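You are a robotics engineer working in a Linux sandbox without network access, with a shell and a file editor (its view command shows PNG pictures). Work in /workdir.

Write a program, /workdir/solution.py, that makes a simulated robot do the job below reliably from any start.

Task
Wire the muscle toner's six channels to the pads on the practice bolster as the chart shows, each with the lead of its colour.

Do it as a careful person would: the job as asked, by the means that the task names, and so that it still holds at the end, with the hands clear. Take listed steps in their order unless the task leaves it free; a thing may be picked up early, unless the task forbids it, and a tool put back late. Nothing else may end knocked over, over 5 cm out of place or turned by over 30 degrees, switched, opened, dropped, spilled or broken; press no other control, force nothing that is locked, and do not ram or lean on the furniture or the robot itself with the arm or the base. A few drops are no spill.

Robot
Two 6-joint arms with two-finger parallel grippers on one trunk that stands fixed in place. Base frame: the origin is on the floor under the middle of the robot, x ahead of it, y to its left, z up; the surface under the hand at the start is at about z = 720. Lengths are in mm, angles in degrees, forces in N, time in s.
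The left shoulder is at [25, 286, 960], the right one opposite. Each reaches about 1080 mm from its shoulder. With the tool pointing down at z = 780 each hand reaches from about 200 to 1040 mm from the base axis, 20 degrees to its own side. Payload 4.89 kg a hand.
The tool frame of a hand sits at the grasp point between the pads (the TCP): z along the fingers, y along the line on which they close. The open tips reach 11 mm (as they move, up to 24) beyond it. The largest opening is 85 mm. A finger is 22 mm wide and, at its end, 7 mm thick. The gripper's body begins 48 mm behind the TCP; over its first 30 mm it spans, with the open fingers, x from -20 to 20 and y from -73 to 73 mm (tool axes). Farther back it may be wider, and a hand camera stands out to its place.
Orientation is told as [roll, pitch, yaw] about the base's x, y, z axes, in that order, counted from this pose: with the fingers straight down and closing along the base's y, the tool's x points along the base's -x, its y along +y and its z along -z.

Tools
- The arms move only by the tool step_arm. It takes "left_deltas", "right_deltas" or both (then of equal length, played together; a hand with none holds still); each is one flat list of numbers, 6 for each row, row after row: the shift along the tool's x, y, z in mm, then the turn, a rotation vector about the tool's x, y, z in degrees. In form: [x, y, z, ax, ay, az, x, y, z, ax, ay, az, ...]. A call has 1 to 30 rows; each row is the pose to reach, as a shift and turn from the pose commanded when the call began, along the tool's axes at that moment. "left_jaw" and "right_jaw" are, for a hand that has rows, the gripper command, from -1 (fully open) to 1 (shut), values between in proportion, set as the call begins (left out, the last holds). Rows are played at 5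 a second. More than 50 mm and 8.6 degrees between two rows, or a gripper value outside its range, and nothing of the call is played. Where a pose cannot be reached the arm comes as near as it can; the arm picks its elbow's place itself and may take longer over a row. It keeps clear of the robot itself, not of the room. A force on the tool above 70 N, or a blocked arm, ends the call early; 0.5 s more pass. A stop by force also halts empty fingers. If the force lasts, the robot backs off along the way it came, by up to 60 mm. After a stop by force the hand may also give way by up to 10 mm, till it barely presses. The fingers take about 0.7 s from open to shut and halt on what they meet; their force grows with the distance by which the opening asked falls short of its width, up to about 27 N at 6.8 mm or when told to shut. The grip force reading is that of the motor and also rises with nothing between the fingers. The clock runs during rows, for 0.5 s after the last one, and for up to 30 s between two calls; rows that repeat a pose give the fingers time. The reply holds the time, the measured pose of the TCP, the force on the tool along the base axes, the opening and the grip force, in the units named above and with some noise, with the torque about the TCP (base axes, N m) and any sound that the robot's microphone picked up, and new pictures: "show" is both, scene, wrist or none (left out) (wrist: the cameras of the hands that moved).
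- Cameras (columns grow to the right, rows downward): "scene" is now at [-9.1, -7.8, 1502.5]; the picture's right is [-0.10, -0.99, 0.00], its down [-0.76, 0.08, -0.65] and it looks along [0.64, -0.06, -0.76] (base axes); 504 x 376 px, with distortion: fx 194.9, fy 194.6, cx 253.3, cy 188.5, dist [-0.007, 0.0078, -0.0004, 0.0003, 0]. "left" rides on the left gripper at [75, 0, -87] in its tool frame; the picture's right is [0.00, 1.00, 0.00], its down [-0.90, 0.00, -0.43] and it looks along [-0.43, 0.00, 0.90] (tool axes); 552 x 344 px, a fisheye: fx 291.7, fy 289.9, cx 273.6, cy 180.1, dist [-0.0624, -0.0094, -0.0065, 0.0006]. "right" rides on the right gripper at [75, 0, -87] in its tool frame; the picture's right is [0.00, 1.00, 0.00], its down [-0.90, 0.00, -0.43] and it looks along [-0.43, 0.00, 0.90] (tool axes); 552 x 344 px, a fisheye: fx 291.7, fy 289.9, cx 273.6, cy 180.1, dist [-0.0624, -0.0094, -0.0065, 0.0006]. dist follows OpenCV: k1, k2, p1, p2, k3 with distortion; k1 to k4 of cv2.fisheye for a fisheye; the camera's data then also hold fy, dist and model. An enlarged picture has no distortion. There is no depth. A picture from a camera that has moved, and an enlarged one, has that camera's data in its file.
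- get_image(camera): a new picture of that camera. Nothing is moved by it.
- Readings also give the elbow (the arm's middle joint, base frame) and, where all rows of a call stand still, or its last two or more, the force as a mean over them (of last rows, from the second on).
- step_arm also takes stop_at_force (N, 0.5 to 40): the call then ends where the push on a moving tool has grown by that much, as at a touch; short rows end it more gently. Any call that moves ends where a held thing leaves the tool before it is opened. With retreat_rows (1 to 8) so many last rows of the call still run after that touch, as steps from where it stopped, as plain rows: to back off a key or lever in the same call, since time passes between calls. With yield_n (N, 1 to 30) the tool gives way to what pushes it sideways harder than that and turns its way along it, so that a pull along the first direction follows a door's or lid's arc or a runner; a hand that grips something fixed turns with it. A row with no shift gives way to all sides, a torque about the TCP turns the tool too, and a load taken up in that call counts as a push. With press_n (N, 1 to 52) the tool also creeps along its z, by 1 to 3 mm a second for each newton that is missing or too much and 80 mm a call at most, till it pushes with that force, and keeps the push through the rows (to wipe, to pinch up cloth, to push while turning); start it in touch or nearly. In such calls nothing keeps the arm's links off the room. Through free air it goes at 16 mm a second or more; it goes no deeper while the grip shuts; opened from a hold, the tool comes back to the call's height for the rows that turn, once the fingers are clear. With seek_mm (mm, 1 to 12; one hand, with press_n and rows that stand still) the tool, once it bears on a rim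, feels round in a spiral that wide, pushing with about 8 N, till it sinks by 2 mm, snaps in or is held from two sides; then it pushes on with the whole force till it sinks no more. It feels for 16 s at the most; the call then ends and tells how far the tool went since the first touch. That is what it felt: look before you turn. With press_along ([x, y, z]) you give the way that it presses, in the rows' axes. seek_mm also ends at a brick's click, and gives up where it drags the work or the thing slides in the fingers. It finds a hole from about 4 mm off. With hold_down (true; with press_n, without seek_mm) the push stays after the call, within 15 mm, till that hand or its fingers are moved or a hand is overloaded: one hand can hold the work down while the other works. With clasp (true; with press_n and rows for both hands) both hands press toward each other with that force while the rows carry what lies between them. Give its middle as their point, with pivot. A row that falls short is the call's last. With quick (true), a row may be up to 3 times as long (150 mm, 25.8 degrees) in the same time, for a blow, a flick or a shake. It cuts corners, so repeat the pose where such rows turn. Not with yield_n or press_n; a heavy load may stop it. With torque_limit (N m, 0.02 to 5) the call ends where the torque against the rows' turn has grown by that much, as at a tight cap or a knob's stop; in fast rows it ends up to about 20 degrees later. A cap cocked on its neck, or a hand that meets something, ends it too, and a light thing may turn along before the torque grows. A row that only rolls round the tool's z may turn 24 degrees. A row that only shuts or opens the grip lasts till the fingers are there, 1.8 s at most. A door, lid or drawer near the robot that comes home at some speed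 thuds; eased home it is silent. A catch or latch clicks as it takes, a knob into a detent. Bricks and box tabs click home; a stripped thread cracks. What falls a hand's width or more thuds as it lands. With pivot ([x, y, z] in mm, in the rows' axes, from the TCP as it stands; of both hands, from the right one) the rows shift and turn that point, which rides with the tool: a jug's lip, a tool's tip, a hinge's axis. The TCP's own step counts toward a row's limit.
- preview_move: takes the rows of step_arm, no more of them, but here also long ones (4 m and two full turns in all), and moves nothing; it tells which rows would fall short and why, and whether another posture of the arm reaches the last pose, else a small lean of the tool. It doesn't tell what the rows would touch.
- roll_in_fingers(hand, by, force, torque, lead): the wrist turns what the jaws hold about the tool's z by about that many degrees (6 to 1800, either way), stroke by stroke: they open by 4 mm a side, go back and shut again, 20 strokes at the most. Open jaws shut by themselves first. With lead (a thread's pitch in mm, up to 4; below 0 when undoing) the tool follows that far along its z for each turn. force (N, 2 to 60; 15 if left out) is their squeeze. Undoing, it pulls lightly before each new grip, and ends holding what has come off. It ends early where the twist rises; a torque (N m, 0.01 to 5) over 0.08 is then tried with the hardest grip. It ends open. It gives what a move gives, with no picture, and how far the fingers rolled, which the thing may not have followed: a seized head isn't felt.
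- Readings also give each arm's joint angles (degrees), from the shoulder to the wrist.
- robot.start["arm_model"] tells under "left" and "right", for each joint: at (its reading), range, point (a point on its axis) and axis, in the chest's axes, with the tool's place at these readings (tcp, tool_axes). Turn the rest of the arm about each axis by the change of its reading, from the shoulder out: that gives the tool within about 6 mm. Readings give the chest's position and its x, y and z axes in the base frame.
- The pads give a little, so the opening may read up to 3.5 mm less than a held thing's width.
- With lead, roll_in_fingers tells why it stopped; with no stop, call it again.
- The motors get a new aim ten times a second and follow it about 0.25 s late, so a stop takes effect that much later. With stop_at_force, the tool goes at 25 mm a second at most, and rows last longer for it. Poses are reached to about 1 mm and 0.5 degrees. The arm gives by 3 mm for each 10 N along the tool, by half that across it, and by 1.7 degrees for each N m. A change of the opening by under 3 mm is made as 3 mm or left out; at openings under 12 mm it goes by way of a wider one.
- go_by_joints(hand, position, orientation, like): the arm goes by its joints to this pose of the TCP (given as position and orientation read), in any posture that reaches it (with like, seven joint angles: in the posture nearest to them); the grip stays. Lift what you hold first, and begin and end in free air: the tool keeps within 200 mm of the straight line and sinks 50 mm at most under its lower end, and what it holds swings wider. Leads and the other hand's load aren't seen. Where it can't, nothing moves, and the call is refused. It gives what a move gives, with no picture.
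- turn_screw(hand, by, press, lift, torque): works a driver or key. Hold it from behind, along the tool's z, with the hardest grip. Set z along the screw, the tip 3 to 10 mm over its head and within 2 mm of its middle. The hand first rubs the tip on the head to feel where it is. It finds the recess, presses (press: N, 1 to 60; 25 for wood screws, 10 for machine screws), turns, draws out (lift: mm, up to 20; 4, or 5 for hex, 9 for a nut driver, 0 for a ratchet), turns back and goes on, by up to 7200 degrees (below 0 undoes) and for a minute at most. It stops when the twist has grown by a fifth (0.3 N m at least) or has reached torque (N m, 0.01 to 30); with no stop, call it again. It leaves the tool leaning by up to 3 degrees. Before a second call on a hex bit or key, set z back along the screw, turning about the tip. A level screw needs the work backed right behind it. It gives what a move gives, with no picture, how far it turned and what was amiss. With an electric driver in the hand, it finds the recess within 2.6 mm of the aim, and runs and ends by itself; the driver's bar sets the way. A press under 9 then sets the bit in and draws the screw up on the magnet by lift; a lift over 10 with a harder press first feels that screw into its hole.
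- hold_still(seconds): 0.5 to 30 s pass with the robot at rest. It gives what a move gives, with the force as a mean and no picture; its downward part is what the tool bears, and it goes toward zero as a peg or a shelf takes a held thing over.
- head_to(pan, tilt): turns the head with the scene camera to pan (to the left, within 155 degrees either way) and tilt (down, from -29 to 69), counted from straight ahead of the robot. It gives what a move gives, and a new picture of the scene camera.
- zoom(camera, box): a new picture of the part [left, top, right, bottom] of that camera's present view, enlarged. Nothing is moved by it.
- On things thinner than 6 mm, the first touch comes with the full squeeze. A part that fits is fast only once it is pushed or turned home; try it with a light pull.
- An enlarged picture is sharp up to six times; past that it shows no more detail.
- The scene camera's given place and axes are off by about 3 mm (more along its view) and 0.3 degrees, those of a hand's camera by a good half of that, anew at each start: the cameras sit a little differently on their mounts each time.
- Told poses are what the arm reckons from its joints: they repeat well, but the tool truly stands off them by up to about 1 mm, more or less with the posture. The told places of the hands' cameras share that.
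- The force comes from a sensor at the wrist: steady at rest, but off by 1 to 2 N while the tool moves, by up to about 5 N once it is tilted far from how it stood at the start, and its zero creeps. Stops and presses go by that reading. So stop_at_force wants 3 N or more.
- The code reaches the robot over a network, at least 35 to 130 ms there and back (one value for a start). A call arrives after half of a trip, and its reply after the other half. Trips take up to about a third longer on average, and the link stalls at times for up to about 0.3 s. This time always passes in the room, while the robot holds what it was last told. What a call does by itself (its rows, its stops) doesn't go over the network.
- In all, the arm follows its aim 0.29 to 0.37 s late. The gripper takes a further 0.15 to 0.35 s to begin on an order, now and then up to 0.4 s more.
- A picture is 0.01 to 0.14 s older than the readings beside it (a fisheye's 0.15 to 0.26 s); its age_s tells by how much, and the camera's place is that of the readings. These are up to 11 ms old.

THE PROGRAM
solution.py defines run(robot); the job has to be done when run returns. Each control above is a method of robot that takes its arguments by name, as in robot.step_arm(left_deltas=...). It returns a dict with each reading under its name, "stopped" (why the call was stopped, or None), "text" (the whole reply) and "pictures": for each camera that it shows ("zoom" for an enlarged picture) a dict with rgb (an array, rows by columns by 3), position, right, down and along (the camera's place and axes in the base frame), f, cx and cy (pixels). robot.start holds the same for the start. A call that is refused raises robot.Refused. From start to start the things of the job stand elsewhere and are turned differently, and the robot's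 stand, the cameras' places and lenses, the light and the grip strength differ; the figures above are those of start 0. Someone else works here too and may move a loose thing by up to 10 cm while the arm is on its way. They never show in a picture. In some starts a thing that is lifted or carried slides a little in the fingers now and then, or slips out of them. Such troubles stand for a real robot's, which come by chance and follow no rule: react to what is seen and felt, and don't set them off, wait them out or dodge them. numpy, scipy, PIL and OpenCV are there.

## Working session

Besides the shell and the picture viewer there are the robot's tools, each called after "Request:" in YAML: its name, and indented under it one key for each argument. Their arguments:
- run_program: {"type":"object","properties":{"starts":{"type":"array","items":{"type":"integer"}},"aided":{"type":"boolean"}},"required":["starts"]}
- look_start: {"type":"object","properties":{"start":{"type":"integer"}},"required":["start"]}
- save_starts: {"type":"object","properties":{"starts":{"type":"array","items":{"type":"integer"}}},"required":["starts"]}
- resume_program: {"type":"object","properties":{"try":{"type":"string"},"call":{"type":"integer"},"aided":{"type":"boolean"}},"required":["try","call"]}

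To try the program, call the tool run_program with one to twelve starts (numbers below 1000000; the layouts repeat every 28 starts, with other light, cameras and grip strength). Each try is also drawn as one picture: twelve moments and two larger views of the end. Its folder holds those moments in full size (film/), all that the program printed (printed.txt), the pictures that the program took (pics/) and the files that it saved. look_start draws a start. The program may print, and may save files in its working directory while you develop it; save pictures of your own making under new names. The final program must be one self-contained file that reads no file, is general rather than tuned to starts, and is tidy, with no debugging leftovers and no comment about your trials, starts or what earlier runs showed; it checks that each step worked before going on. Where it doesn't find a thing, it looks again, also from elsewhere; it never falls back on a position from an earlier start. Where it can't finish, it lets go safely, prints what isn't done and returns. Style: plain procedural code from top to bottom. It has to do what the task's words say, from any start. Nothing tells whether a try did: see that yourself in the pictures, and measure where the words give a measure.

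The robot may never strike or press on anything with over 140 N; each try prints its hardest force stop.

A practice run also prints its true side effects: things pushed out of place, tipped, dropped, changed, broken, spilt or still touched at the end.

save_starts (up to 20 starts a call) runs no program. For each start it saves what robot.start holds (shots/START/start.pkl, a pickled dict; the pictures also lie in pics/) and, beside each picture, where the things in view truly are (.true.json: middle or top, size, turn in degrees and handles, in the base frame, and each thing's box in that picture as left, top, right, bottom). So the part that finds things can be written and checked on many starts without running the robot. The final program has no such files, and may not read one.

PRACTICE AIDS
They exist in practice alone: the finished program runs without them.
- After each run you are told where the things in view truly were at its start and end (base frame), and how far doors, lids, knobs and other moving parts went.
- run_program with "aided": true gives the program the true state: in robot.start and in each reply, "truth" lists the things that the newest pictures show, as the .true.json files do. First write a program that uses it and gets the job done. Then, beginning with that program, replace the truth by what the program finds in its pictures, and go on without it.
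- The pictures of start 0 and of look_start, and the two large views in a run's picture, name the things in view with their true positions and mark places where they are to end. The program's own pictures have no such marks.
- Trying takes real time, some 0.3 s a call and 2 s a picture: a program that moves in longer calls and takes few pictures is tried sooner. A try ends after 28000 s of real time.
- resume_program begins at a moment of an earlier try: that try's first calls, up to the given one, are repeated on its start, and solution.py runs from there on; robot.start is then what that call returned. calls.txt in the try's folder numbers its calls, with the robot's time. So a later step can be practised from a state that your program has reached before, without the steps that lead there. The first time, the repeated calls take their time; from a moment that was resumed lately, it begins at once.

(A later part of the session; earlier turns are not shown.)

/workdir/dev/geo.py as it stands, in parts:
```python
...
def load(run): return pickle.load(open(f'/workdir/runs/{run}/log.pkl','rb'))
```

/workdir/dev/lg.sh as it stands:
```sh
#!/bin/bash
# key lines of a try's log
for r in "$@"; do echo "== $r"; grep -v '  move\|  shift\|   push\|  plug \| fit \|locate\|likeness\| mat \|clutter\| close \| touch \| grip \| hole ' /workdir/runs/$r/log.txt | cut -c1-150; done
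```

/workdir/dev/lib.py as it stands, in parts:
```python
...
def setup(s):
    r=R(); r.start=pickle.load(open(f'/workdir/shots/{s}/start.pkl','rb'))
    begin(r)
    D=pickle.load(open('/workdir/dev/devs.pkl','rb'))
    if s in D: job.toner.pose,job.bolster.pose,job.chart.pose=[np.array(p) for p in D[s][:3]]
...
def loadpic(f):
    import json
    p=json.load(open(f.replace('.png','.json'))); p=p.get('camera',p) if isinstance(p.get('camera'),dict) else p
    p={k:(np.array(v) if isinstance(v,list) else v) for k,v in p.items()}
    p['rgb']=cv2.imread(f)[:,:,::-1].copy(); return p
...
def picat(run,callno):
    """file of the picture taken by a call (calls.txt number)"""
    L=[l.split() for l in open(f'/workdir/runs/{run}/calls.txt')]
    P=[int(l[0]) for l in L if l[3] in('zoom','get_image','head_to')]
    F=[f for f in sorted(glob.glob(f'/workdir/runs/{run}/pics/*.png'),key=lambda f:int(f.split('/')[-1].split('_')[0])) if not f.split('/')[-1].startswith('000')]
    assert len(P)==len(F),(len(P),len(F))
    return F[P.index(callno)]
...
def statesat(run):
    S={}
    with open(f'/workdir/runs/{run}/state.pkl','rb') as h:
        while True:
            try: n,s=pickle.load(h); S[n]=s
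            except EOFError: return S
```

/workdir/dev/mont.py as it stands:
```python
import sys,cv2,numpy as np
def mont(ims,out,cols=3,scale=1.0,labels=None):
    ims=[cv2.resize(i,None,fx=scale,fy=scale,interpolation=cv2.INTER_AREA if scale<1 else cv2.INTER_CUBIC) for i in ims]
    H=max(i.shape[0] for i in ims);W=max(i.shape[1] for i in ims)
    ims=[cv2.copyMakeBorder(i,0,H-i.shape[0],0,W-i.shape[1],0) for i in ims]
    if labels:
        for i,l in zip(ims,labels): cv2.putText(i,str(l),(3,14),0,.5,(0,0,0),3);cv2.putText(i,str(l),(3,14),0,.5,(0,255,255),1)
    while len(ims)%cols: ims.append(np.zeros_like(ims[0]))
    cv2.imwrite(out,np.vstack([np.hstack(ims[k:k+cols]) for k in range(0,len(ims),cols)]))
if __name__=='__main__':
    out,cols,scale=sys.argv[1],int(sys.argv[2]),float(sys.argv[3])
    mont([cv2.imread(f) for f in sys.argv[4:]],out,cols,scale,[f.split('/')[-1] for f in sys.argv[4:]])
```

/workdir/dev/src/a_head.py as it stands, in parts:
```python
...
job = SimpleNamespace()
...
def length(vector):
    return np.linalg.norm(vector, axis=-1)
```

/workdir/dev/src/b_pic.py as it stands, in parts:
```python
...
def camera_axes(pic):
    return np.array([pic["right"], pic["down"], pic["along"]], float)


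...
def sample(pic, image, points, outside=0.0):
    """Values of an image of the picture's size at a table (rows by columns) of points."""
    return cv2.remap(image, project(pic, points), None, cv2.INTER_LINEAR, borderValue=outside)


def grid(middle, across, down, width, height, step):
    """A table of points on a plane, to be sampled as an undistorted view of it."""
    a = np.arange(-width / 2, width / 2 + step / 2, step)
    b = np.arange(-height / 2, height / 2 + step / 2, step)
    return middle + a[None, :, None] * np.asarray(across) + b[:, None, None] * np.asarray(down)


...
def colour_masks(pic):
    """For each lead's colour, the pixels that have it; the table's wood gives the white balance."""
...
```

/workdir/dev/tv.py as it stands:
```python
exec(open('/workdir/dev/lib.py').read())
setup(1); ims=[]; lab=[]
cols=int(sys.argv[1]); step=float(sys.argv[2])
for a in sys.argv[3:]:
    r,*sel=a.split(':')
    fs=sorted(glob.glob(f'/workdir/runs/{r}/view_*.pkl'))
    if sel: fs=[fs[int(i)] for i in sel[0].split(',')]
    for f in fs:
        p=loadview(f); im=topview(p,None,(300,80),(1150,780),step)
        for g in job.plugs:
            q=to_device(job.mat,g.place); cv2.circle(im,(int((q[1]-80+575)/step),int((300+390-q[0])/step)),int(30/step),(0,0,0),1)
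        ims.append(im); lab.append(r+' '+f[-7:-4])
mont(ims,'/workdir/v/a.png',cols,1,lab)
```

View /workdir/v/a.png

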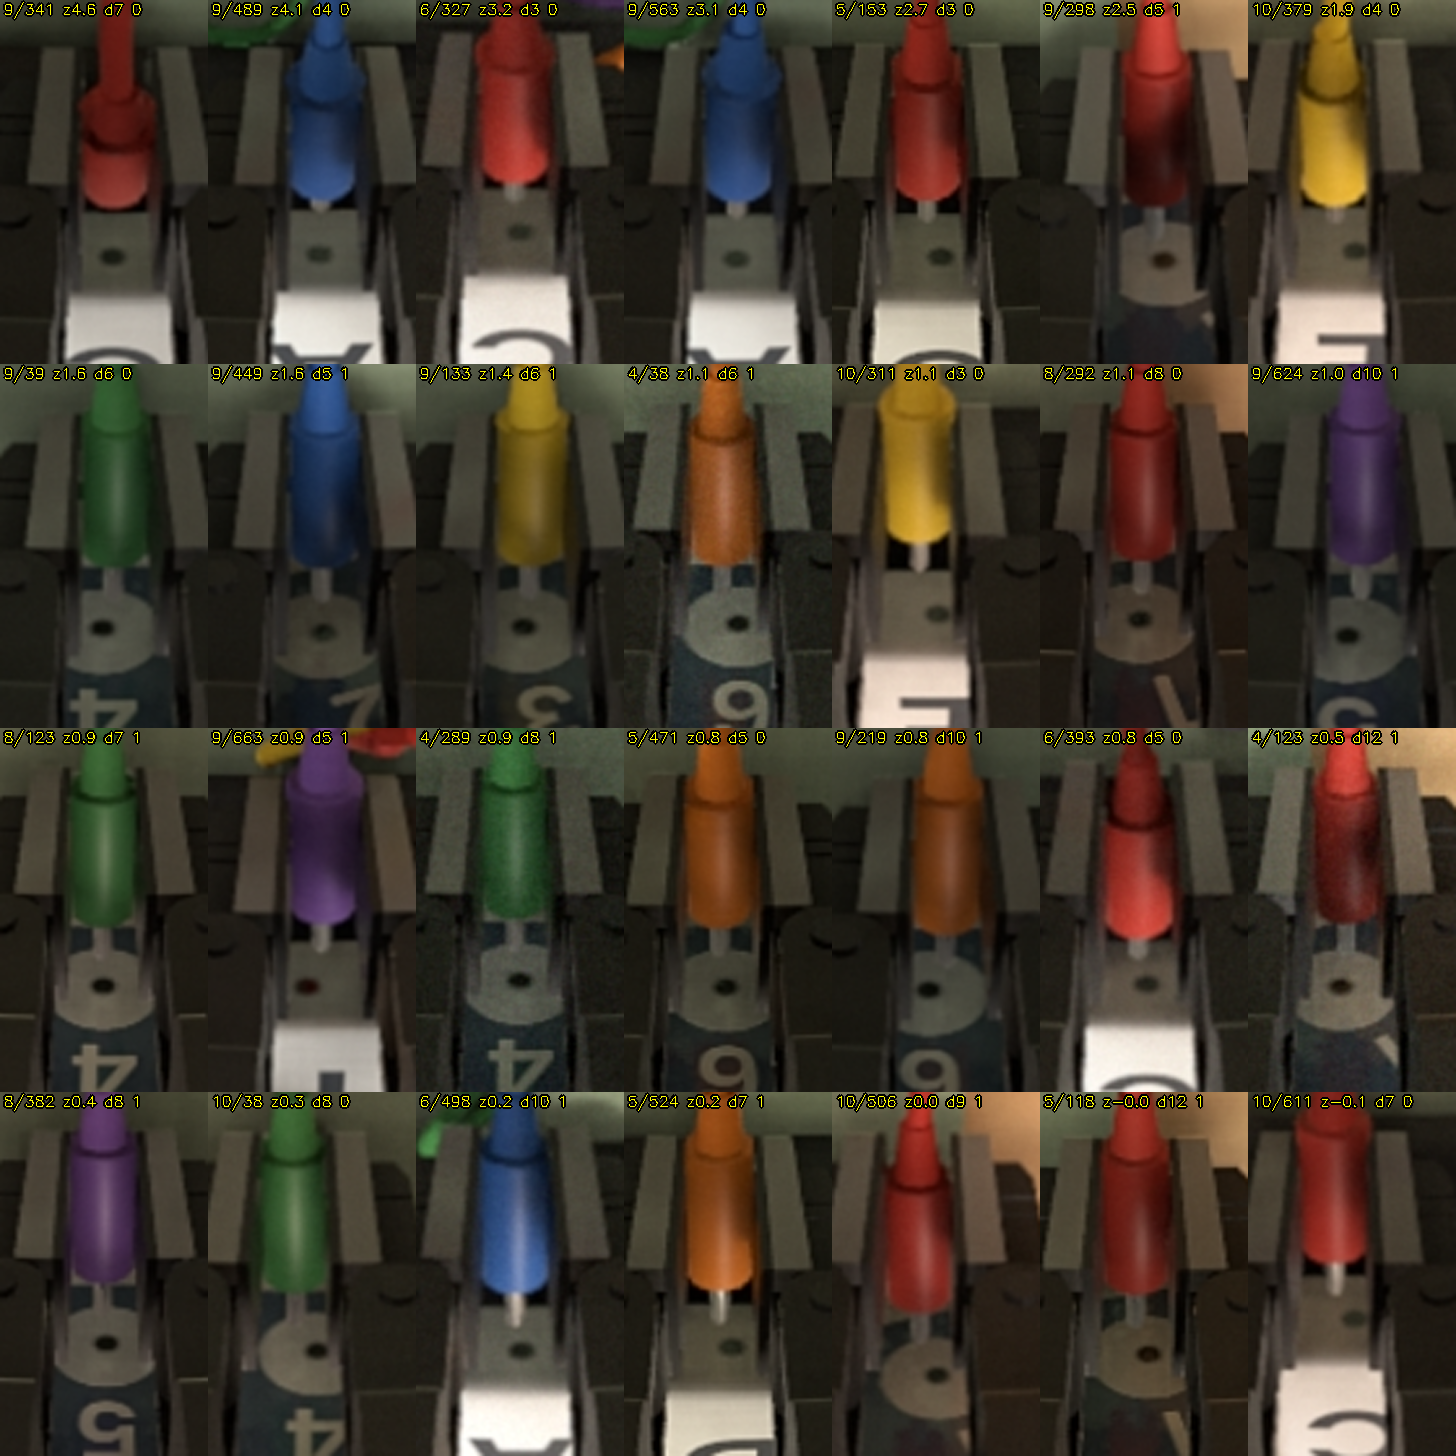

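```bash
cd /workdir; cat > dev/x.py <<'E'
exec(open('/workdir/dev/lib.py').read())
setup(1)
rows=pickle.load(open('dev/tilt_rows.pkl','rb'))
rows.sort(key=lambda r:-r['z'])
def tool_of(p):
    C=np.array([[0,1,0],[-0.90,0,-0.43],[-0.43,0,0.90]]); C/=length(C)[:,None]
    A=camera_axes(p).T@C
    return p['position']-A@[75,0,-87],A
ims=[];lab=[]
for r in rows:
    p=loadpic(r['f1']); t,A=tool_of(p)
    S=statesat(r['run'])[r['call']]
    job.toner.pose=S['toner']; off=S['held']['left'].offset
    pts=grid(t+A@off,A[:,1],-A[:,0],24,70,0.1)
    m=sample(p,colour_masks(p)[r['colour']],pts)
    w=cv2.blur((m>0.5).sum(1).astype(np.float32)[:,None]/10,(1,9))[:,0]
    wide=np.percentile(w,80)
    k=np.flatnonzero(w>0.87*wide)
    r['L']=len(k)/10; r['wide']=wide
    im=sample(p,p['rgb'],pts)[:,:,::-1].copy()
    cs,_=cv2.findContours((m>0.5).astype(np.uint8),cv2.RETR_LIST,cv2.CHAIN_APPROX_NONE); cv2.drawContours(im,cs,-1,(255,255,255),2)
    cv2.line(im,(0,k.min()),(240,k.min()),(0,255,255),2);cv2.line(im,(0,k.max()),(240,k.max()),(0,255,255),2)
    ims.append(im);lab.append('z%.1f L%.0f'%(r['z'],r['L']))
    print(r['run'][9:],r['call'],r['colour'],r['dev'][0],'z',r['z'],'d',round(r['depth']),'L',r['L'],'w %.1f'%wide,end=' | ')
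mont(ims[:52],'v/a.png',13,0.47,lab[:52])
E
python dev/x.py >/tmp/o.txt; head -c 600 /tmp/o.txt
```

```text
9 341 red b z 4.61 d 7 L 19.3 w 11.2 | 9 489 blue b z 4.12 d 4 L 24.2 w 11.2 | 6 327 red b z 3.2 d 3 L 29.6 w 12.3 | 9 563 blue b z 3.11 d 4 L 21.9 w 11.5 | 5 153 red b z 2.72 d 3 L 30.7 w 11.4 | 9 298 red t z 2.46 d 5 L 17.2 w 8.8 | 10 379 yellow b z 1.89 d 4 L 23.8 w 11.2 | 9 39 green t z 1.56 d 6 L 18.9 w 9.4 | 9 449 blue t z 1.56 d 5 L 18.9 w 9.4 | 9 133 yellow t z 1.39 d 6 L 19.9 w 10.2 | 4 38 orange t z 1.14 d 6 L 26.0 w 9.1 | 10 311 yellow b z 1.14 d 3 L 29.0 w 11.2 | 8 292 red t z 1.08 d 8 L 22.3 w 10.3 | 9 624 purple t z 0.99 d 10 L 33.6 w 10.0 | 8 123 green t z 0.88 d 7 L 30.2 w 8.8 
```

View /workdir/v/a.png

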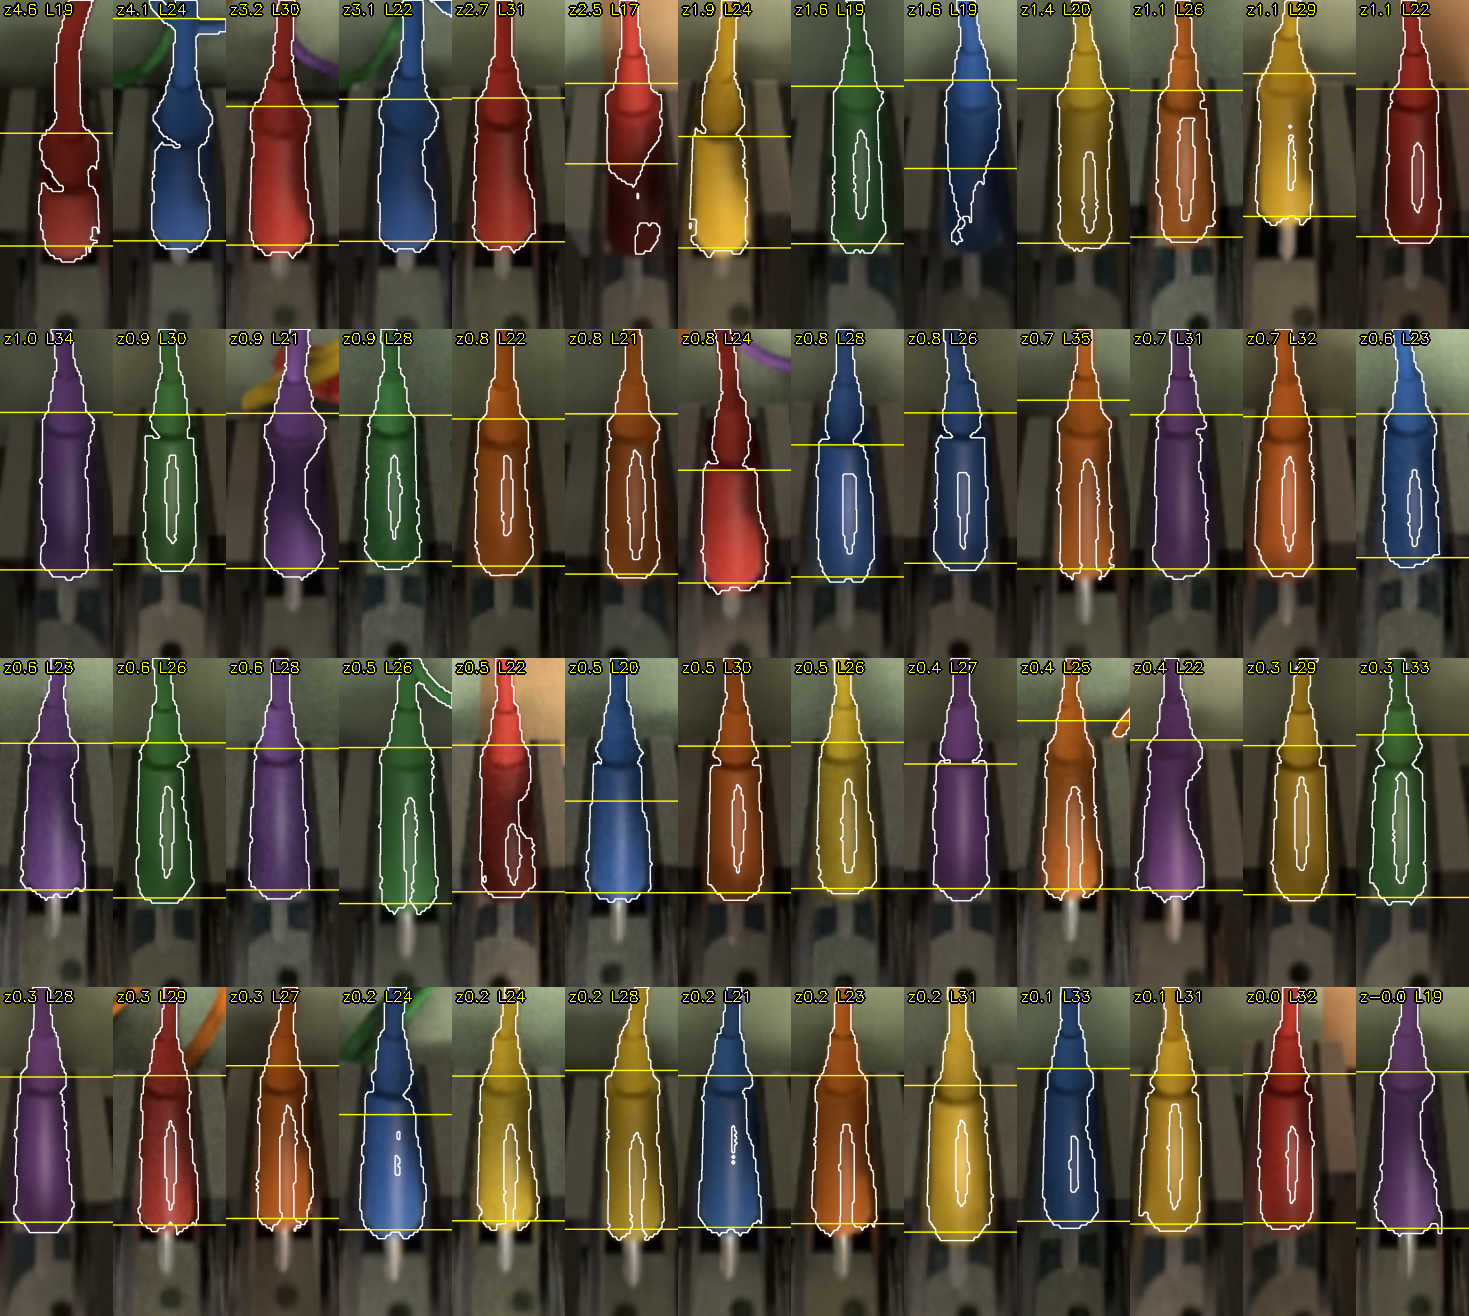

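```bash
cd /workdir; cat > dev/x.py <<'E'
exec(open('/workdir/dev/lib.py').read())
setup(1)
rows=pickle.load(open('dev/tilt_rows.pkl','rb'))
rows.sort(key=lambda r:(r['dev'],-r['z']))
def tool_of(p):
    C=np.array([[0,1,0],[-0.90,0,-0.43],[-0.43,0,0.90]]); C/=length(C)[:,None]
    A=camera_axes(p).T@C
    return p['position']-A@[75,0,-87],A
ims=[];lab=[]
SS={}
for r in rows:
    p=loadpic(r['f1']); t,A=tool_of(p); z=loadpic(r['f2'])
    S=SS.setdefault(r['run'],statesat(r['run']))[r['call']+1]
    off=S['held']['left'].offset
    pts=grid(t+A@(off+(-21,0,0)),A[:,1],-A[:,0],18,28,0.15)
    im=sample(z,z['rgb'],pts)[:,:,::-1].copy()
    ims.append(im);lab.append('%s z%.1f'%(r['run'][9:],r['z']))
mont(ims[:72],'v/a.png',12,1,lab[:72])
E
python dev/x.py
```

```text
(no output)
```

View /workdir/v/a.png

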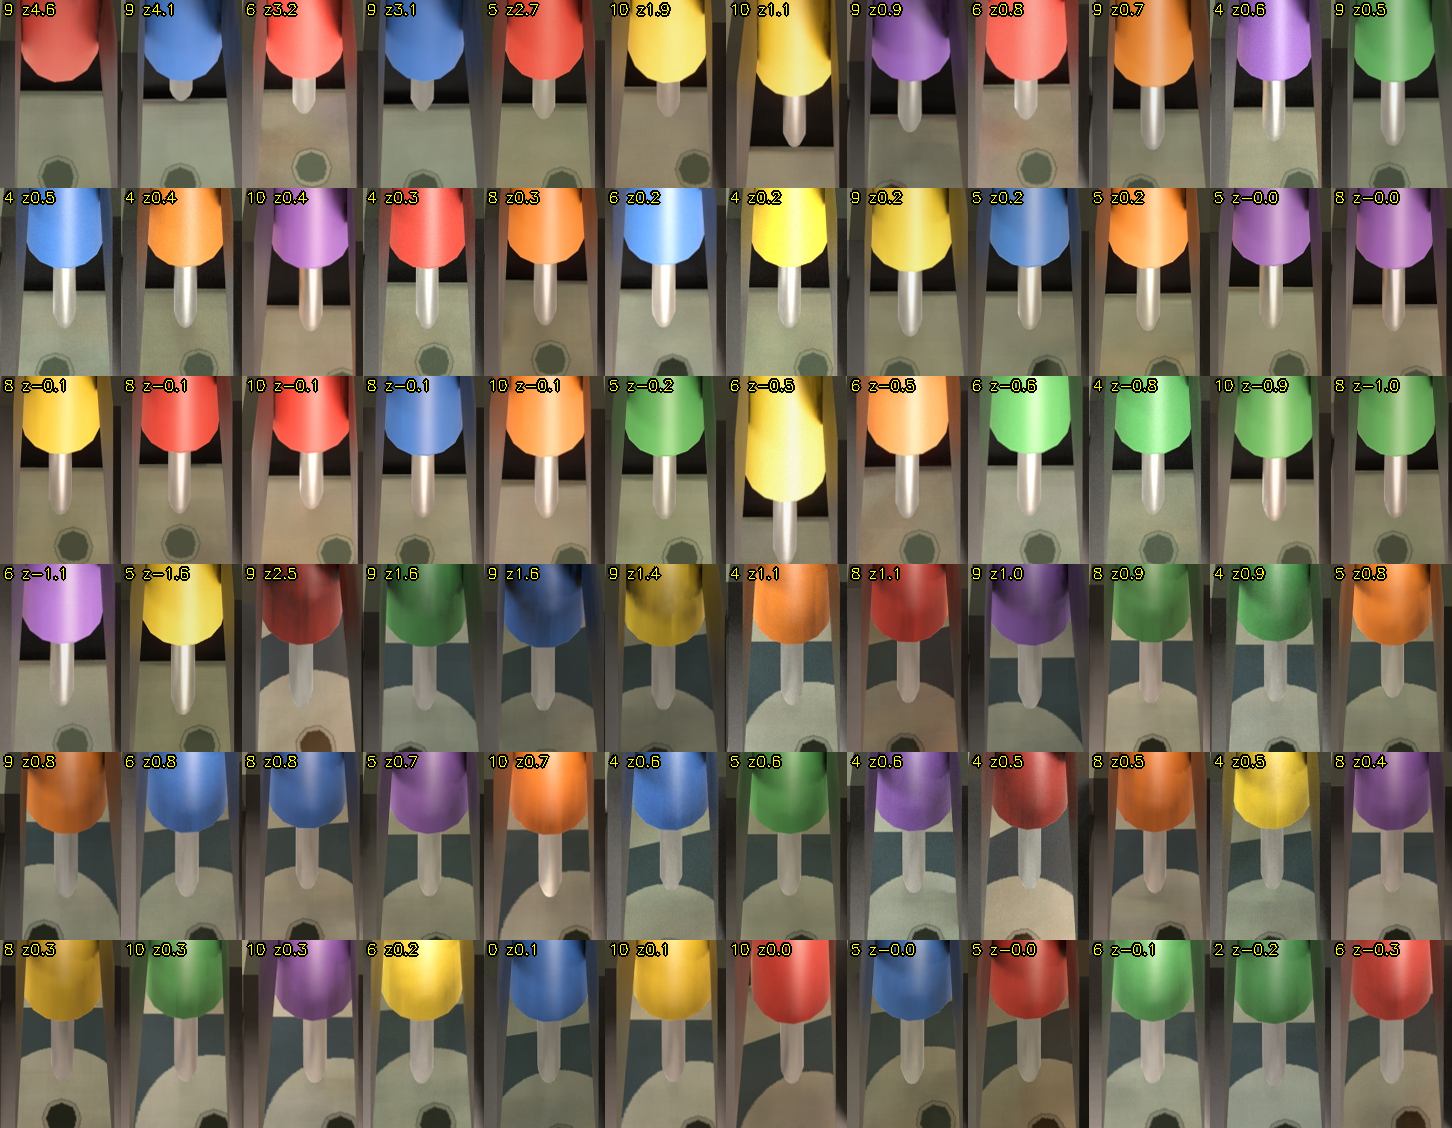

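```bash
cd /workdir; for s in 5 6; do grep -n -A1 ' touch ' runs/029_start$s/log.txt | grep shift | cut -c1-210; done; dev/lg.sh 029_start10 | grep -v ' seats\| lay \| refit' | cut -c1-135
```

```text
49-86#35   shift right [0.0, 0.0, 0.0] at [877.3, 233.3, 834.9] F [-5.2, -4.4, 50.4] w 10.4 
99-152#70   shift right [0.0, 0.0, 0.0] at [674.3, 57.5, 806.9] F [-4.7, -7.0, 50.2] w 10.4 
158-243#114   shift right [0.0, 0.0, 0.0] at [892.6, 249.5, 834.7] F [-15.9, -12.3, 50.3] w 10.4 
206-306#149   shift right [0.0, 0.0, 0.0] at [643.0, 25.4, 808.6] F [-2.8, -5.0, 4.4] w 9.9 stopped in row 5 (right hand): the force on the tool passed its limit at 70 N (the readings are from after the
280-418#210   shift right [0.0, 0.0, 0.0] at [878.9, 232.9, 835.0] F [-6.6, -4.3, 49.4] w 10.4 
332-489#251   shift right [0.0, 0.0, 0.0] at [646.1, 21.2, 807.1] F [-5.0, -7.2, 49.0] w 10.4 
387-588#295   shift right [0.0, 0.0, 0.0] at [898.5, 251.7, 835.0] F [-20.0, -16.0, 50.2] w 10.4 
438-664#337   shift right [0.0, 0.0, 0.0] at [714.1, 83.9, 806.9] F [-4.7, -5.6, 49.8] w 10.4 
491-754#381   shift right [0.0, 0.0, 0.0] at [878.3, 231.4, 834.9] F [-9.2, -5.8, 50.7] w 10.8 
539-828#422   shift right [0.0, 0.0, 0.0] at [646.1, 20.6, 807.1] F [-5.0, -7.5, 48.7] w 10.4 
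591-916#467   shift right [0.0, 0.0, 0.0] at [878.5, 232.2, 834.9] F [-4.7, -2.1, 50.5] w 10.4 
649-1003#520   shift right [0.0, 0.0, 0.0] at [647.5, 21.1, 808.7] F [-5.3, -5.1, 4.8] w 10.4 stopped in row 4 (right hand): the force on the tool passed its limit at 70 N (the readings are from after the
49-76#34   shift right [0.0, 0.0, 0.0] at [897.9, 208.5, 834.4] F [-3.1, -3.5, 50.5] w 10.4 
102-137#72   shift right [0.0, 0.0, 0.0] at [624.3, 38.1, 806.4] F [-2.2, -8.6, 49.3] w 10.1 
160-230#116   shift right [0.0, 0.0, 0.0] at [898.9, 207.7, 834.5] F [-7.5, -7.4, 50.2] w 10.9 
212-292#155   shift right [0.0, 0.0, 0.0] at [656.7, 70.7, 806.6] F [-2.7, -8.8, 48.5] w 10.4 
267-389#198   shift right [0.0, 0.0, 0.0] at [897.2, 210.1, 834.4] F [-2.7, -3.1, 49.9] w 10.4 
317-457#237   shift right [0.0, 0.0, 0.0] at [623.3, 39.8, 806.4] F [-1.0, -6.8, 49.4] w 10.1 
373-546#282   shift right [0.0, 0.0, 0.0] at [911.8, 226.9, 834.5] F [-11.1, -12.7, 50.3] w 10.4 
423-609#323   shift right [0.0, 0.0, 0.0] at [625.2, 40.1, 808.6] F [-0.7, -7.3, 5.7] w 10.4 stopped in row 4 (right hand): the force on the tool passed its limit at 70 N (the readings are from after the
497-709#389   shift right [0.0, 0.0, 0.0] at [631.8, 32.2, 806.4] F [-2.3, -8.1, 50.6] w 10.4 
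569-822#453   shift right [0.0, 0.0, 0.0] at [913.7, 224.6, 834.4] F [-16.0, -15.7, 50.7] w 10.4 
617-894#494   shift right [0.0, 0.0, 0.0] at [701.8, 91.7, 806.6] F [-4.2, -8.3, 50.1] w 10.4 
666-986#536   shift right [0.0, 0.0, 0.0] at [897.9, 209.3, 834.5] F [-7.2, -7.2, 49.1] w 10.9 
706-1049#571   shift right [0.0, 0.0, 0.0] at [630.3, 32.2, 806.6] F [-2.1, -6.0, 49.6] w 10.4 
== 029_start10
39#21 PICK left green along -5.0 raised -0.1 width 12.2 offset [-5.4, 0.0, 19.1]
90#42 START green toner depth 7.54 u -0.66 z 0.32 snap 0.0 the left tool went since the first touch: [3.9, -3.8, 0.9] | stopped in row 
95#46 HOME toner 21.5 0.0 w 12.2 10/7.5 14/7.9 20/9.0 27/9.5
108#57 HOME toner 21.5 1.0 w 7.6 6/9.8 13/9.8 17/11.3 17/13.5
142#79 PICK left green along -5.0 raised -0.1 width 11.9 offset [-5.0, 0.0, 19.1]
171#94 START green bolster depth 8.43 u -0.29 z -0.95 snap 0.0 the left tool went since the first touch: [4.2, -3.9, 0.1] | stopped in 
174#97 HOME bolster -69.0 1.0 w 11.9 11/8.5 12/10.1 13/12.4
208#118 PICK left red along -5.0 raised -0.2 width 12.2 offset [-4.3, -0.0, 19.0]
239#128 TROUBLE red the toner is not where it was
278#151 PICK left purple along -5.0 raised -0.4 width 12.2 offset [-4.9, 0.0, 19.0]
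329#171 START purple toner depth 6.88 u 0.51 z 0.31 snap 0.0 the left tool went since the first touch: [3.8, -3.5, 0.9] | stopped in ro
334#176 HOME toner 64.5 1.0 w 12.2 10/6.9 14/7.4 20/8.5 19/11.1 27/12.7
369#198 PICK left purple along -5.0 raised -0.1 width 11.9 offset [-3.8, -0.0, 19.0]
399#213 START purple bolster depth 8.03 u 3.12 z 0.36 snap 0.0 the left tool went since the first touch: [4.3, -9.7, 0.0] | stopped in 
403#217 HOME bolster 115.0 0.0 w 11.9 11/8.1 15/8.5 18/10.6 26/10.7
434#236 PICK left blue along -5.0 raised 8.5 width 0.0 offset [-5.6, -0.0, 29.5]
436#237 TROUBLE blue the blue plug did not come between the fingers
464#255 PICK left yellow along -5.0 raised -0.3 width 12.2 offset [-5.3, -0.0, 19.1]
513#274 START yellow toner depth 8.46 u -0.29 z 0.08 snap 0.0 the left tool went since the first touch: [4.0, -4.0, 0.4] | stopped in r
516#277 HOME toner -21.5 1.0 w 11.9 10/8.5 9/10.7 15/12.7
549#298 PICK left yellow along -5.0 raised 0.8 width 11.9 offset [-5.0, -0.0, 19.5]
580#313 START yellow bolster depth 3.18 u 0.05 z 1.14 snap 0.0 the left tool went since the first touch: [1.5, -1.9, 0.2] | stopped in 
584#317 HOME bolster 69.0 0.0 w 11.9 9/3.2 18/3.2 25/3.3 33/3.4
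600#332 HOME bolster 69.0 0.0 w 7.6 6/7.0 10/7.8 17/7.9 27/7.8 33/7.9 39/8.3 48/8.5 50/10.1
609#338 TROUBLE yellow the yellow plug did not snap into the bolster
653#366 PICK left yellow along -5.0 raised -0.1 width 11.9 offset [-5.2, -0.0, 19.0]
684#381 START yellow bolster depth 4.41 u -1.2 z 1.89 snap 0.0 the left tool went since the first touch: [3.6, -2.2, 1.8] | stopped in 
687#384 HOME bolster 69.0 0.0 w 11.9 8/4.4 15/4.5 25/4.5
704#399 HOME bolster 69.0 0.0 w 7.9 5/5.3 10/5.5 14/7.1 22/7.0 30/7.1 37/7.2 43/6.8 49/8.1
712#404 TROUBLE yellow the yellow plug did not snap into the bolster
757#432 PICK left orange along -5.0 raised -0.4 width 11.9 offset [-5.4, 0.0, 19.2]
811#451 START orange toner depth 7.83 u -0.6 z 0.67 snap 0.0 the left tool went since the first touch: [4.5, -3.8, 1.3] | stopped in ro
815#455 HOME toner 107.5 0.0 w 11.9 8/7.8 14/7.9 23/8.5 28/8.5
829#467 HOME toner 107.5 1.0 w 7.2 7/8.5 13/8.5 20/9.1 21/11.3 21/13.1
842#480 IN THE WAY red
862#489 PICK left red along -11.0 raised 0.1 width 11.9 offset [-10.8, -0.0, 18.6]
912#509 START red toner depth 8.9 u -0.37 z 0.01 snap 0.0 the left tool went since the first touch: [3.6, -3.9, 1.0] | stopped in row 2
917#513 HOME toner -107.5 1.0 w 11.9 9/8.9 17/9.6 16/12.1 17/14.0
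952#534 PICK left orange along -5.0 raised -0.1 width 11.9 offset [-5.3, 0.0, 19.0]
979#549 START orange bolster depth 8.6 u -0.85 z -0.15 snap 0.0 the left tool went since the first touch: [4.0, -3.9, 0.4] | stopped in
984#553 HOME bolster 23.0 1.0 w 11.9 11/8.6 16/9.5 18/11.3 24/12.0
1017#575 PICK left red along 1.0 raised 2.8 width 12.2 offset [1.6, -0.0, 21.5]
1050#598 PICK left red along 1.0 raised 2.3 width 11.9 offset [0.3, 0.0, 21.6]
1081#613 START red bolster depth 7.3 u -0.03 z -0.13 snap 0.0 the left tool went since the first touch: [2.5, -3.0, 0.2] | stopped in r
1085#617 HOME bolster -23.0 0.0 w 11.9 10/7.4 18/7.4 24/7.4 33/7.5
1095#626 HOME bolster -23.0 1.0 w 7.6 8/9.7 13/10.6 14/13.5
1128#647 PICK left yellow along -11.0 raised -0.1 width 12.2 offset [-12.0, 0.0, 19.7]
1134#652 TROUBLE yellow the bolster is not where it was
1168#673 PICK left yellow along -5.0 raised 15.8 width 0.0 offset [-4.8, 0.0, 35.1]
1170#674 TROUBLE yellow the yellow plug did not come between the fingers
1197#692 PICK left blue along -5.0 raised 0.0 width 12.2 offset [-4.5, -0.0, 18.8]
1254#712 START blue toner depth 12.29 u -0.08 z -0.52 snap 1.0 the left tool went since the first touch: [3.7, -3.9, 0.2] | heard: snap
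1254#712 HOME toner -64.5 1.0 w 11.9
1284#730 PICK left yellow along -5.0 raised 19.8 width 0.0 offset [-4.8, -0.0, 38.6]
1286#731 TROUBLE yellow the yellow plug did not come between the fingers
1308#747 PICK left yellow along -5.0 raised 14.4 width 0.0 offset [-4.6, -0.0, 33.4]
1310#748 TROUBLE yellow the yellow plug did not come between the fingers
1335#764 PICK left yellow along -5.0 raised 14.6 width 0.0 offset [-4.7, -0.0, 33.2]
1337#765 TROUBLE yellow the yellow plug did not come between the fingers
```

```bash
cd /workdir; ls runs/029_start10/view*| wc -l; python dev/tv.py 4 2.9 029_start10:2,3,5,6,9,10,13,14,15,16,17,19; grep -n 'refit\| fit ' runs/029_start10/log.txt | awk '{ $1=$1; print }' | grep -v chart | grep -v 'by \[-\?0\.[0-9], -\?0\.[0-9], -\?0\.[0-9]\]' | cut -c1-130 | head -50
```

```text
20
113:150#84 refit bolster [701.6, 78.6, -44.9] by [0.2, 1.0, -0.1] score 0.5 0.5
270:376#203 refit bolster [700.6, 78.6, -44.8] by [-0.8, 1.0, 0.1] score 0.49 0.49
402:556#303 refit bolster [701.5, 78.7, -44.6] by [0.0, 1.0, 0.3] score 0.49 0.49
561:782#441 refit toner [950.4, 279.7, -45.0] by [-1.0, 0.2, 0.1] score 0.38 0.38
680:959#539 refit bolster [702.1, 78.6, -44.6] by [0.2, 1.0, 0.2] score 0.5 0.5
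755:1057#603 refit bolster [702.0, 78.9, -44.7] by [0.2, 1.2, 0.1] score 0.45 0.45
790:1107#638 fit bolster [702.0, 77.4, -44.9] by [0.0, -1.6, -0.2] score 0.63
811:1134#652 refit bolster [711.8, 88.9, -47.7] by [9.8, 11.5, -2.8] score 0.13 0.22
821:1149#666 fit bolster [674.5, 73.0, -43.1] by [-27.5, -4.4, 1.8] score 0.61
926:1315#757 fit bolster [676.4, 72.4, -42.0] by [1.6, -0.6, 1.1] score 0.6
```

View /workdir/v/a.png

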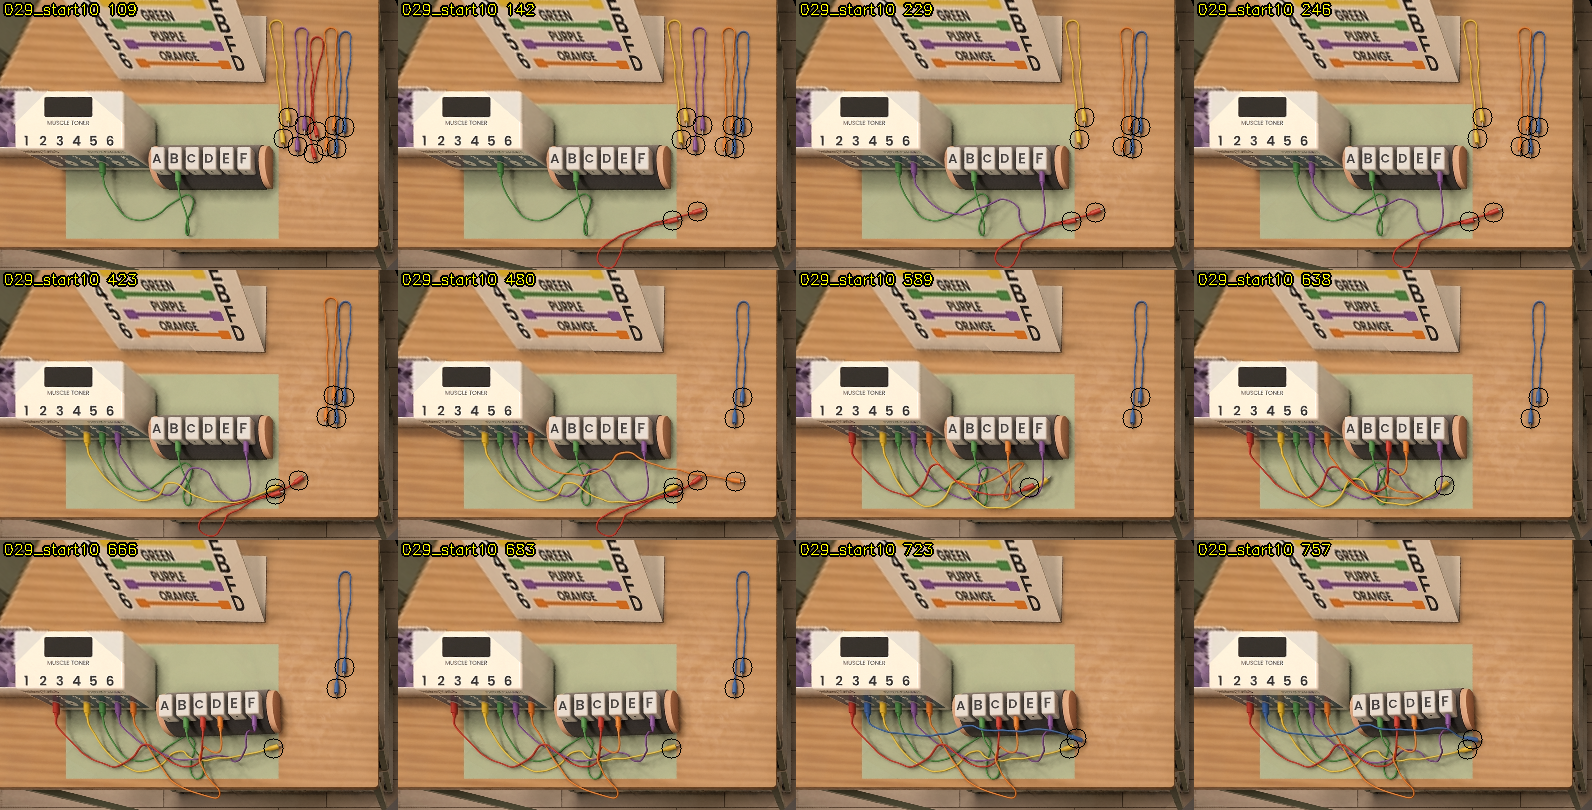

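```bash
cd /workdir; L=runs/029_start10/log.txt; p(){ awk -F'[# ]' -v a=$1 -v b=$2 '$2>=a && $2<=b' $L | grep -v '  plug \| fit \|seats' | cut -c1-190; echo; }; p 127 128; p 230 237; p 641 652; p 667 674
```

```text
239#127   move left [985.0, 388.0, 854.0] off [-0.2, 0.3, -0.2] [20.0, -0.0, -45.0] F [-0.6, 1.1, 0.1] w 12.2 j7 -49.6 
239#128 refit toner [950.8, 280.1, -44.7] by [-0.5, 0.8, 0.4] score 0.44 0.47
239#128 TROUBLE red the toner is not where it was

426#230   move left [520.0, -225.0, 859.0] off [-2.1, -0.5, -0.2] [-0.0, -0.0, 143.0] F [-0.4, -0.2, 0.2] w 23.8 j7 -171.9 
428#231   move left [520.0, -225.0, 809.0] off [-0.4, 0.1, -0.3] [0.0, 0.0, 143.0] F [-0.3, 0.1, 0.4] w 23.8 j7 -172.1 
428#232 close blue [556.7, -285.7, 132.0, 9.0] [530.8, -226.9, 132.0, 9.0]
428#232 clutter [0.0, 0.0, 0.0, 0.0, 0.0]
429#233   move left [534.0, -231.0, 764.0] off [0.7, -0.0, 0.3] [-0.0, 0.0, 144.0] F [-0.6, 0.0, 0.1] w 23.8 j7 -172.0 
431#234   move left [534.0, -231.0, 750.0] off [-0.7, -0.0, 3.0] [-0.0, 0.0, 144.0] F [-0.3, 0.2, 0.1] w 23.8 j7 -171.9 stopped in row 3 (left hand): the force on the tool changed by as much
432#235   shift left [0.0, 0.0, 1.5] at [534.3, -230.8, 753.8] F [-0.4, 0.2, 0.0] w 23.8 
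434#236   shift left [0.0, 0.0, 0.0] at [534.4, -231.2, 755.5] F [-0.5, -0.1, 2.9] w 0.0 
434#236 PICK left blue along -5.0 raised 8.5 width 0.0 offset [-5.6, -0.0, 29.5]
436#237   shift left [0.0, 0.0, 0.0] at [534.0, -230.3, 754.6] F [-0.8, -0.1, 0.9] w 22.0 
436#237 TROUBLE blue the blue plug did not come between the fingers

1118#641 close yellow [564.7, 80.7, -100.0, 8.9]
1118#641 clutter [4.9, 7.7, 11.2, 14.8, 18.7]
1120#642   move left [567.0, 91.0, 764.0] off [-0.0, -0.2, 0.2] [0.0, -0.0, -100.0] F [-1.4, -0.8, 0.1] w 24.1 j7 -79.7 
1122#643   move left [567.0, 91.0, 750.0] off [-0.3, -0.3, -0.1] [-0.0, 0.0, -100.0] F [-1.0, -0.3, 0.2] w 24.1 j7 -79.6 
1123#644   shift left [0.0, 0.0, 0.0] at [566.2, 91.2, 749.4] F [-1.4, 0.0, 0.1] w 15.8 
1125#645   shift left [-0.0, -0.0, -12.0] at [566.6, 91.1, 743.9] F [-1.4, 0.0, 0.7] w 15.8 stopped in row 4 (left hand): the force on the tool changed by as much as was asked; the commanded
1126#646   shift left [0.0, 0.0, 1.5] at [566.7, 92.1, 745.2] F [-1.1, -0.4, 0.2] w 15.8 
1128#647   shift left [0.0, 0.0, 0.0] at [566.8, 92.3, 745.7] F [-0.7, 1.0, 2.3] w 12.2 
1128#647 PICK left yellow along -11.0 raised -0.1 width 12.2 offset [-12.0, 0.0, 19.7]
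1129#648   move left [567.0, 92.0, 776.0] off [-0.3, -0.7, -0.6] [-0.0, 0.0, -100.0] F [-1.2, 0.1, -0.9] w 12.2 j7 -80.1 
1130#649   move left [581.0, 106.0, 875.0] off [0.2, 0.3, -2.9] [-0.0, 0.0, -100.0] F [-2.1, 1.0, -10.6] w 12.2 j7 -81.3 
1132#650   move left [585.0, 96.0, 885.0] off [-0.0, -0.5, 2.7] [-0.0, -0.0, -45.0] F [-3.4, -0.5, -10.8] w 12.2 j7 -25.8 
1134#651   move left [610.0, 72.0, 875.0] off [-1.7, 0.9, 0.6] [-0.0, 0.0, -45.0] F [-6.8, 3.0, -7.3] w 12.2 j7 -24.4 
1134#652 refit bolster [711.8, 88.9, -47.7] by [9.8, 11.5, -2.8] score 0.13 0.22
1134#652 TROUBLE yellow the bolster is not where it was

1160#667   move left [527.0, 3.0, 859.0] off [-0.8, -1.1, 0.6] [0.0, 0.0, -120.0] F [-0.8, 0.0, -0.6] w 24.1 j7 -90.6 
1161#668   move left [527.0, 3.0, 809.0] off [0.9, -0.1, -0.2] [0.0, -0.0, -120.0] F [-1.0, 0.0, -0.3] w 24.1 j7 -90.9 
1161#669 close yellow [531.4, 18.8, -116.0, 9.0]
1161#669 clutter [0.0, 0.0, 0.0, 0.0, 0.0]
1163#670   move left [534.0, 23.0, 764.0] off [-0.2, 0.4, 0.6] [-0.0, 0.0, -116.0] F [-1.2, -0.8, 0.3] w 24.1 j7 -88.3 
1164#671   move left [534.0, 23.0, 750.0] off [-0.8, 0.8, 10.3] [0.0, 0.0, -116.0] F [-2.2, 1.1, 0.6] w 23.8 j7 -88.1 stopped in row 4 (left hand): the force on the tool changed by as much a
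1165#672   shift left [0.0, 0.0, 1.5] at [533.4, 23.2, 761.0] F [-1.7, 0.7, -0.2] w 23.8 
1168#673   shift left [0.0, 0.0, 0.0] at [533.3, 23.0, 761.1] F [-0.9, -0.4, -1.0] w 0.0 
1168#673 PICK left yellow along -5.0 raised 15.8 width 0.0 offset [-4.8, 0.0, 35.1]
1170#674   shift left [0.0, 0.0, 0.0] at [533.3, 23.0, 761.1] F [-0.8, -0.3, -0.5] w 22.0 
1170#674 TROUBLE yellow the yellow plug did not come between the fingers
```

```bash
cd /workdir; L=runs/029_start10/log.txt; p(){ awk -F'[# ]' -v a=$1 -v b=$2 '$2>=a && $2<=b' $L | grep -v '  plug \| fit \|seats' | cut -c1-130; echo; }; p 317 326; grep -n zoom runs/029_start10/calls.txt | awk '$1+0>300 && $1+0<410' | cut -c1-50; cat > dev/x.py <<'E'
exec(open('/workdir/dev/lib.py').read())
run='029_start10'
L=[l.split() for l in open(f'/workdir/runs/{run}/calls.txt')]
P=[int(l[0]) for l in L if l[3] in('zoom','get_image') and (308<int(l[0])<340 or 376<int(l[0])<406)]
ims=[cv2.resize(cv2.imread(picat(run,c)),(440,300)) for c in P]
mont(ims,'v/a.png',4,1,P)
E
python dev/x.py
```

```text
584#317   shift left [1.8, -1.8, 0.0] at [640.2, 47.3, 796.1] F [-23.7, 22.3, 6.5] w 11.9 
584#317 HOME bolster 69.0 0.0 w 11.9 9/3.2 18/3.2 25/3.3 33/3.4
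585#318   shift left [-4.6, 4.6, -0.0] at [640.6, 47.3, 795.7] F [-6.3, 5.9, 1.0] w 11.9 
586#319   shift left [-1.2, 1.2, -0.0] at [640.5, 47.3, 795.6] F [-1.2, 3.0, -1.7] w 11.9 
586#321 grip front 2.2 aside 0.4 wide 11.1 offset [1.0, -3.2, 19.5]
588#322   shift left [0.0, 0.0, 0.0] at [640.4, 46.0, 796.3] F [-0.4, 0.2, 0.5] w 17.6 
590#323   shift left [-20.8, 21.4, -4.4] at [620.0, 67.8, 791.9] F [-0.2, -0.5, -0.1] w 18.0 
592#324   shift left [0.0, 0.0, 0.0] at [620.4, 67.8, 791.6] F [0.3, 0.0, -0.4] w 7.2 
593#325   shift left [1.8, -1.8, 0.0] at [620.7, 67.4, 791.2] F [-4.1, 4.8, 1.4] w 7.2 
594#326   shift left [1.8, -1.8, 0.0] at [621.1, 66.6, 791.3] F [-7.4, 7.0, 1.5] w 7.2 

311:311 570.4 s zoom
321:321 586.3 s zoom
353:353 632.0 s zoom
354:354 632.1 s zoom
355:355 632.1 s zoom
356:356 632.2 s zoom
357:357 632.3 s zoom
379:379 673.9 s zoom
388:388 689.7 s zoom
```

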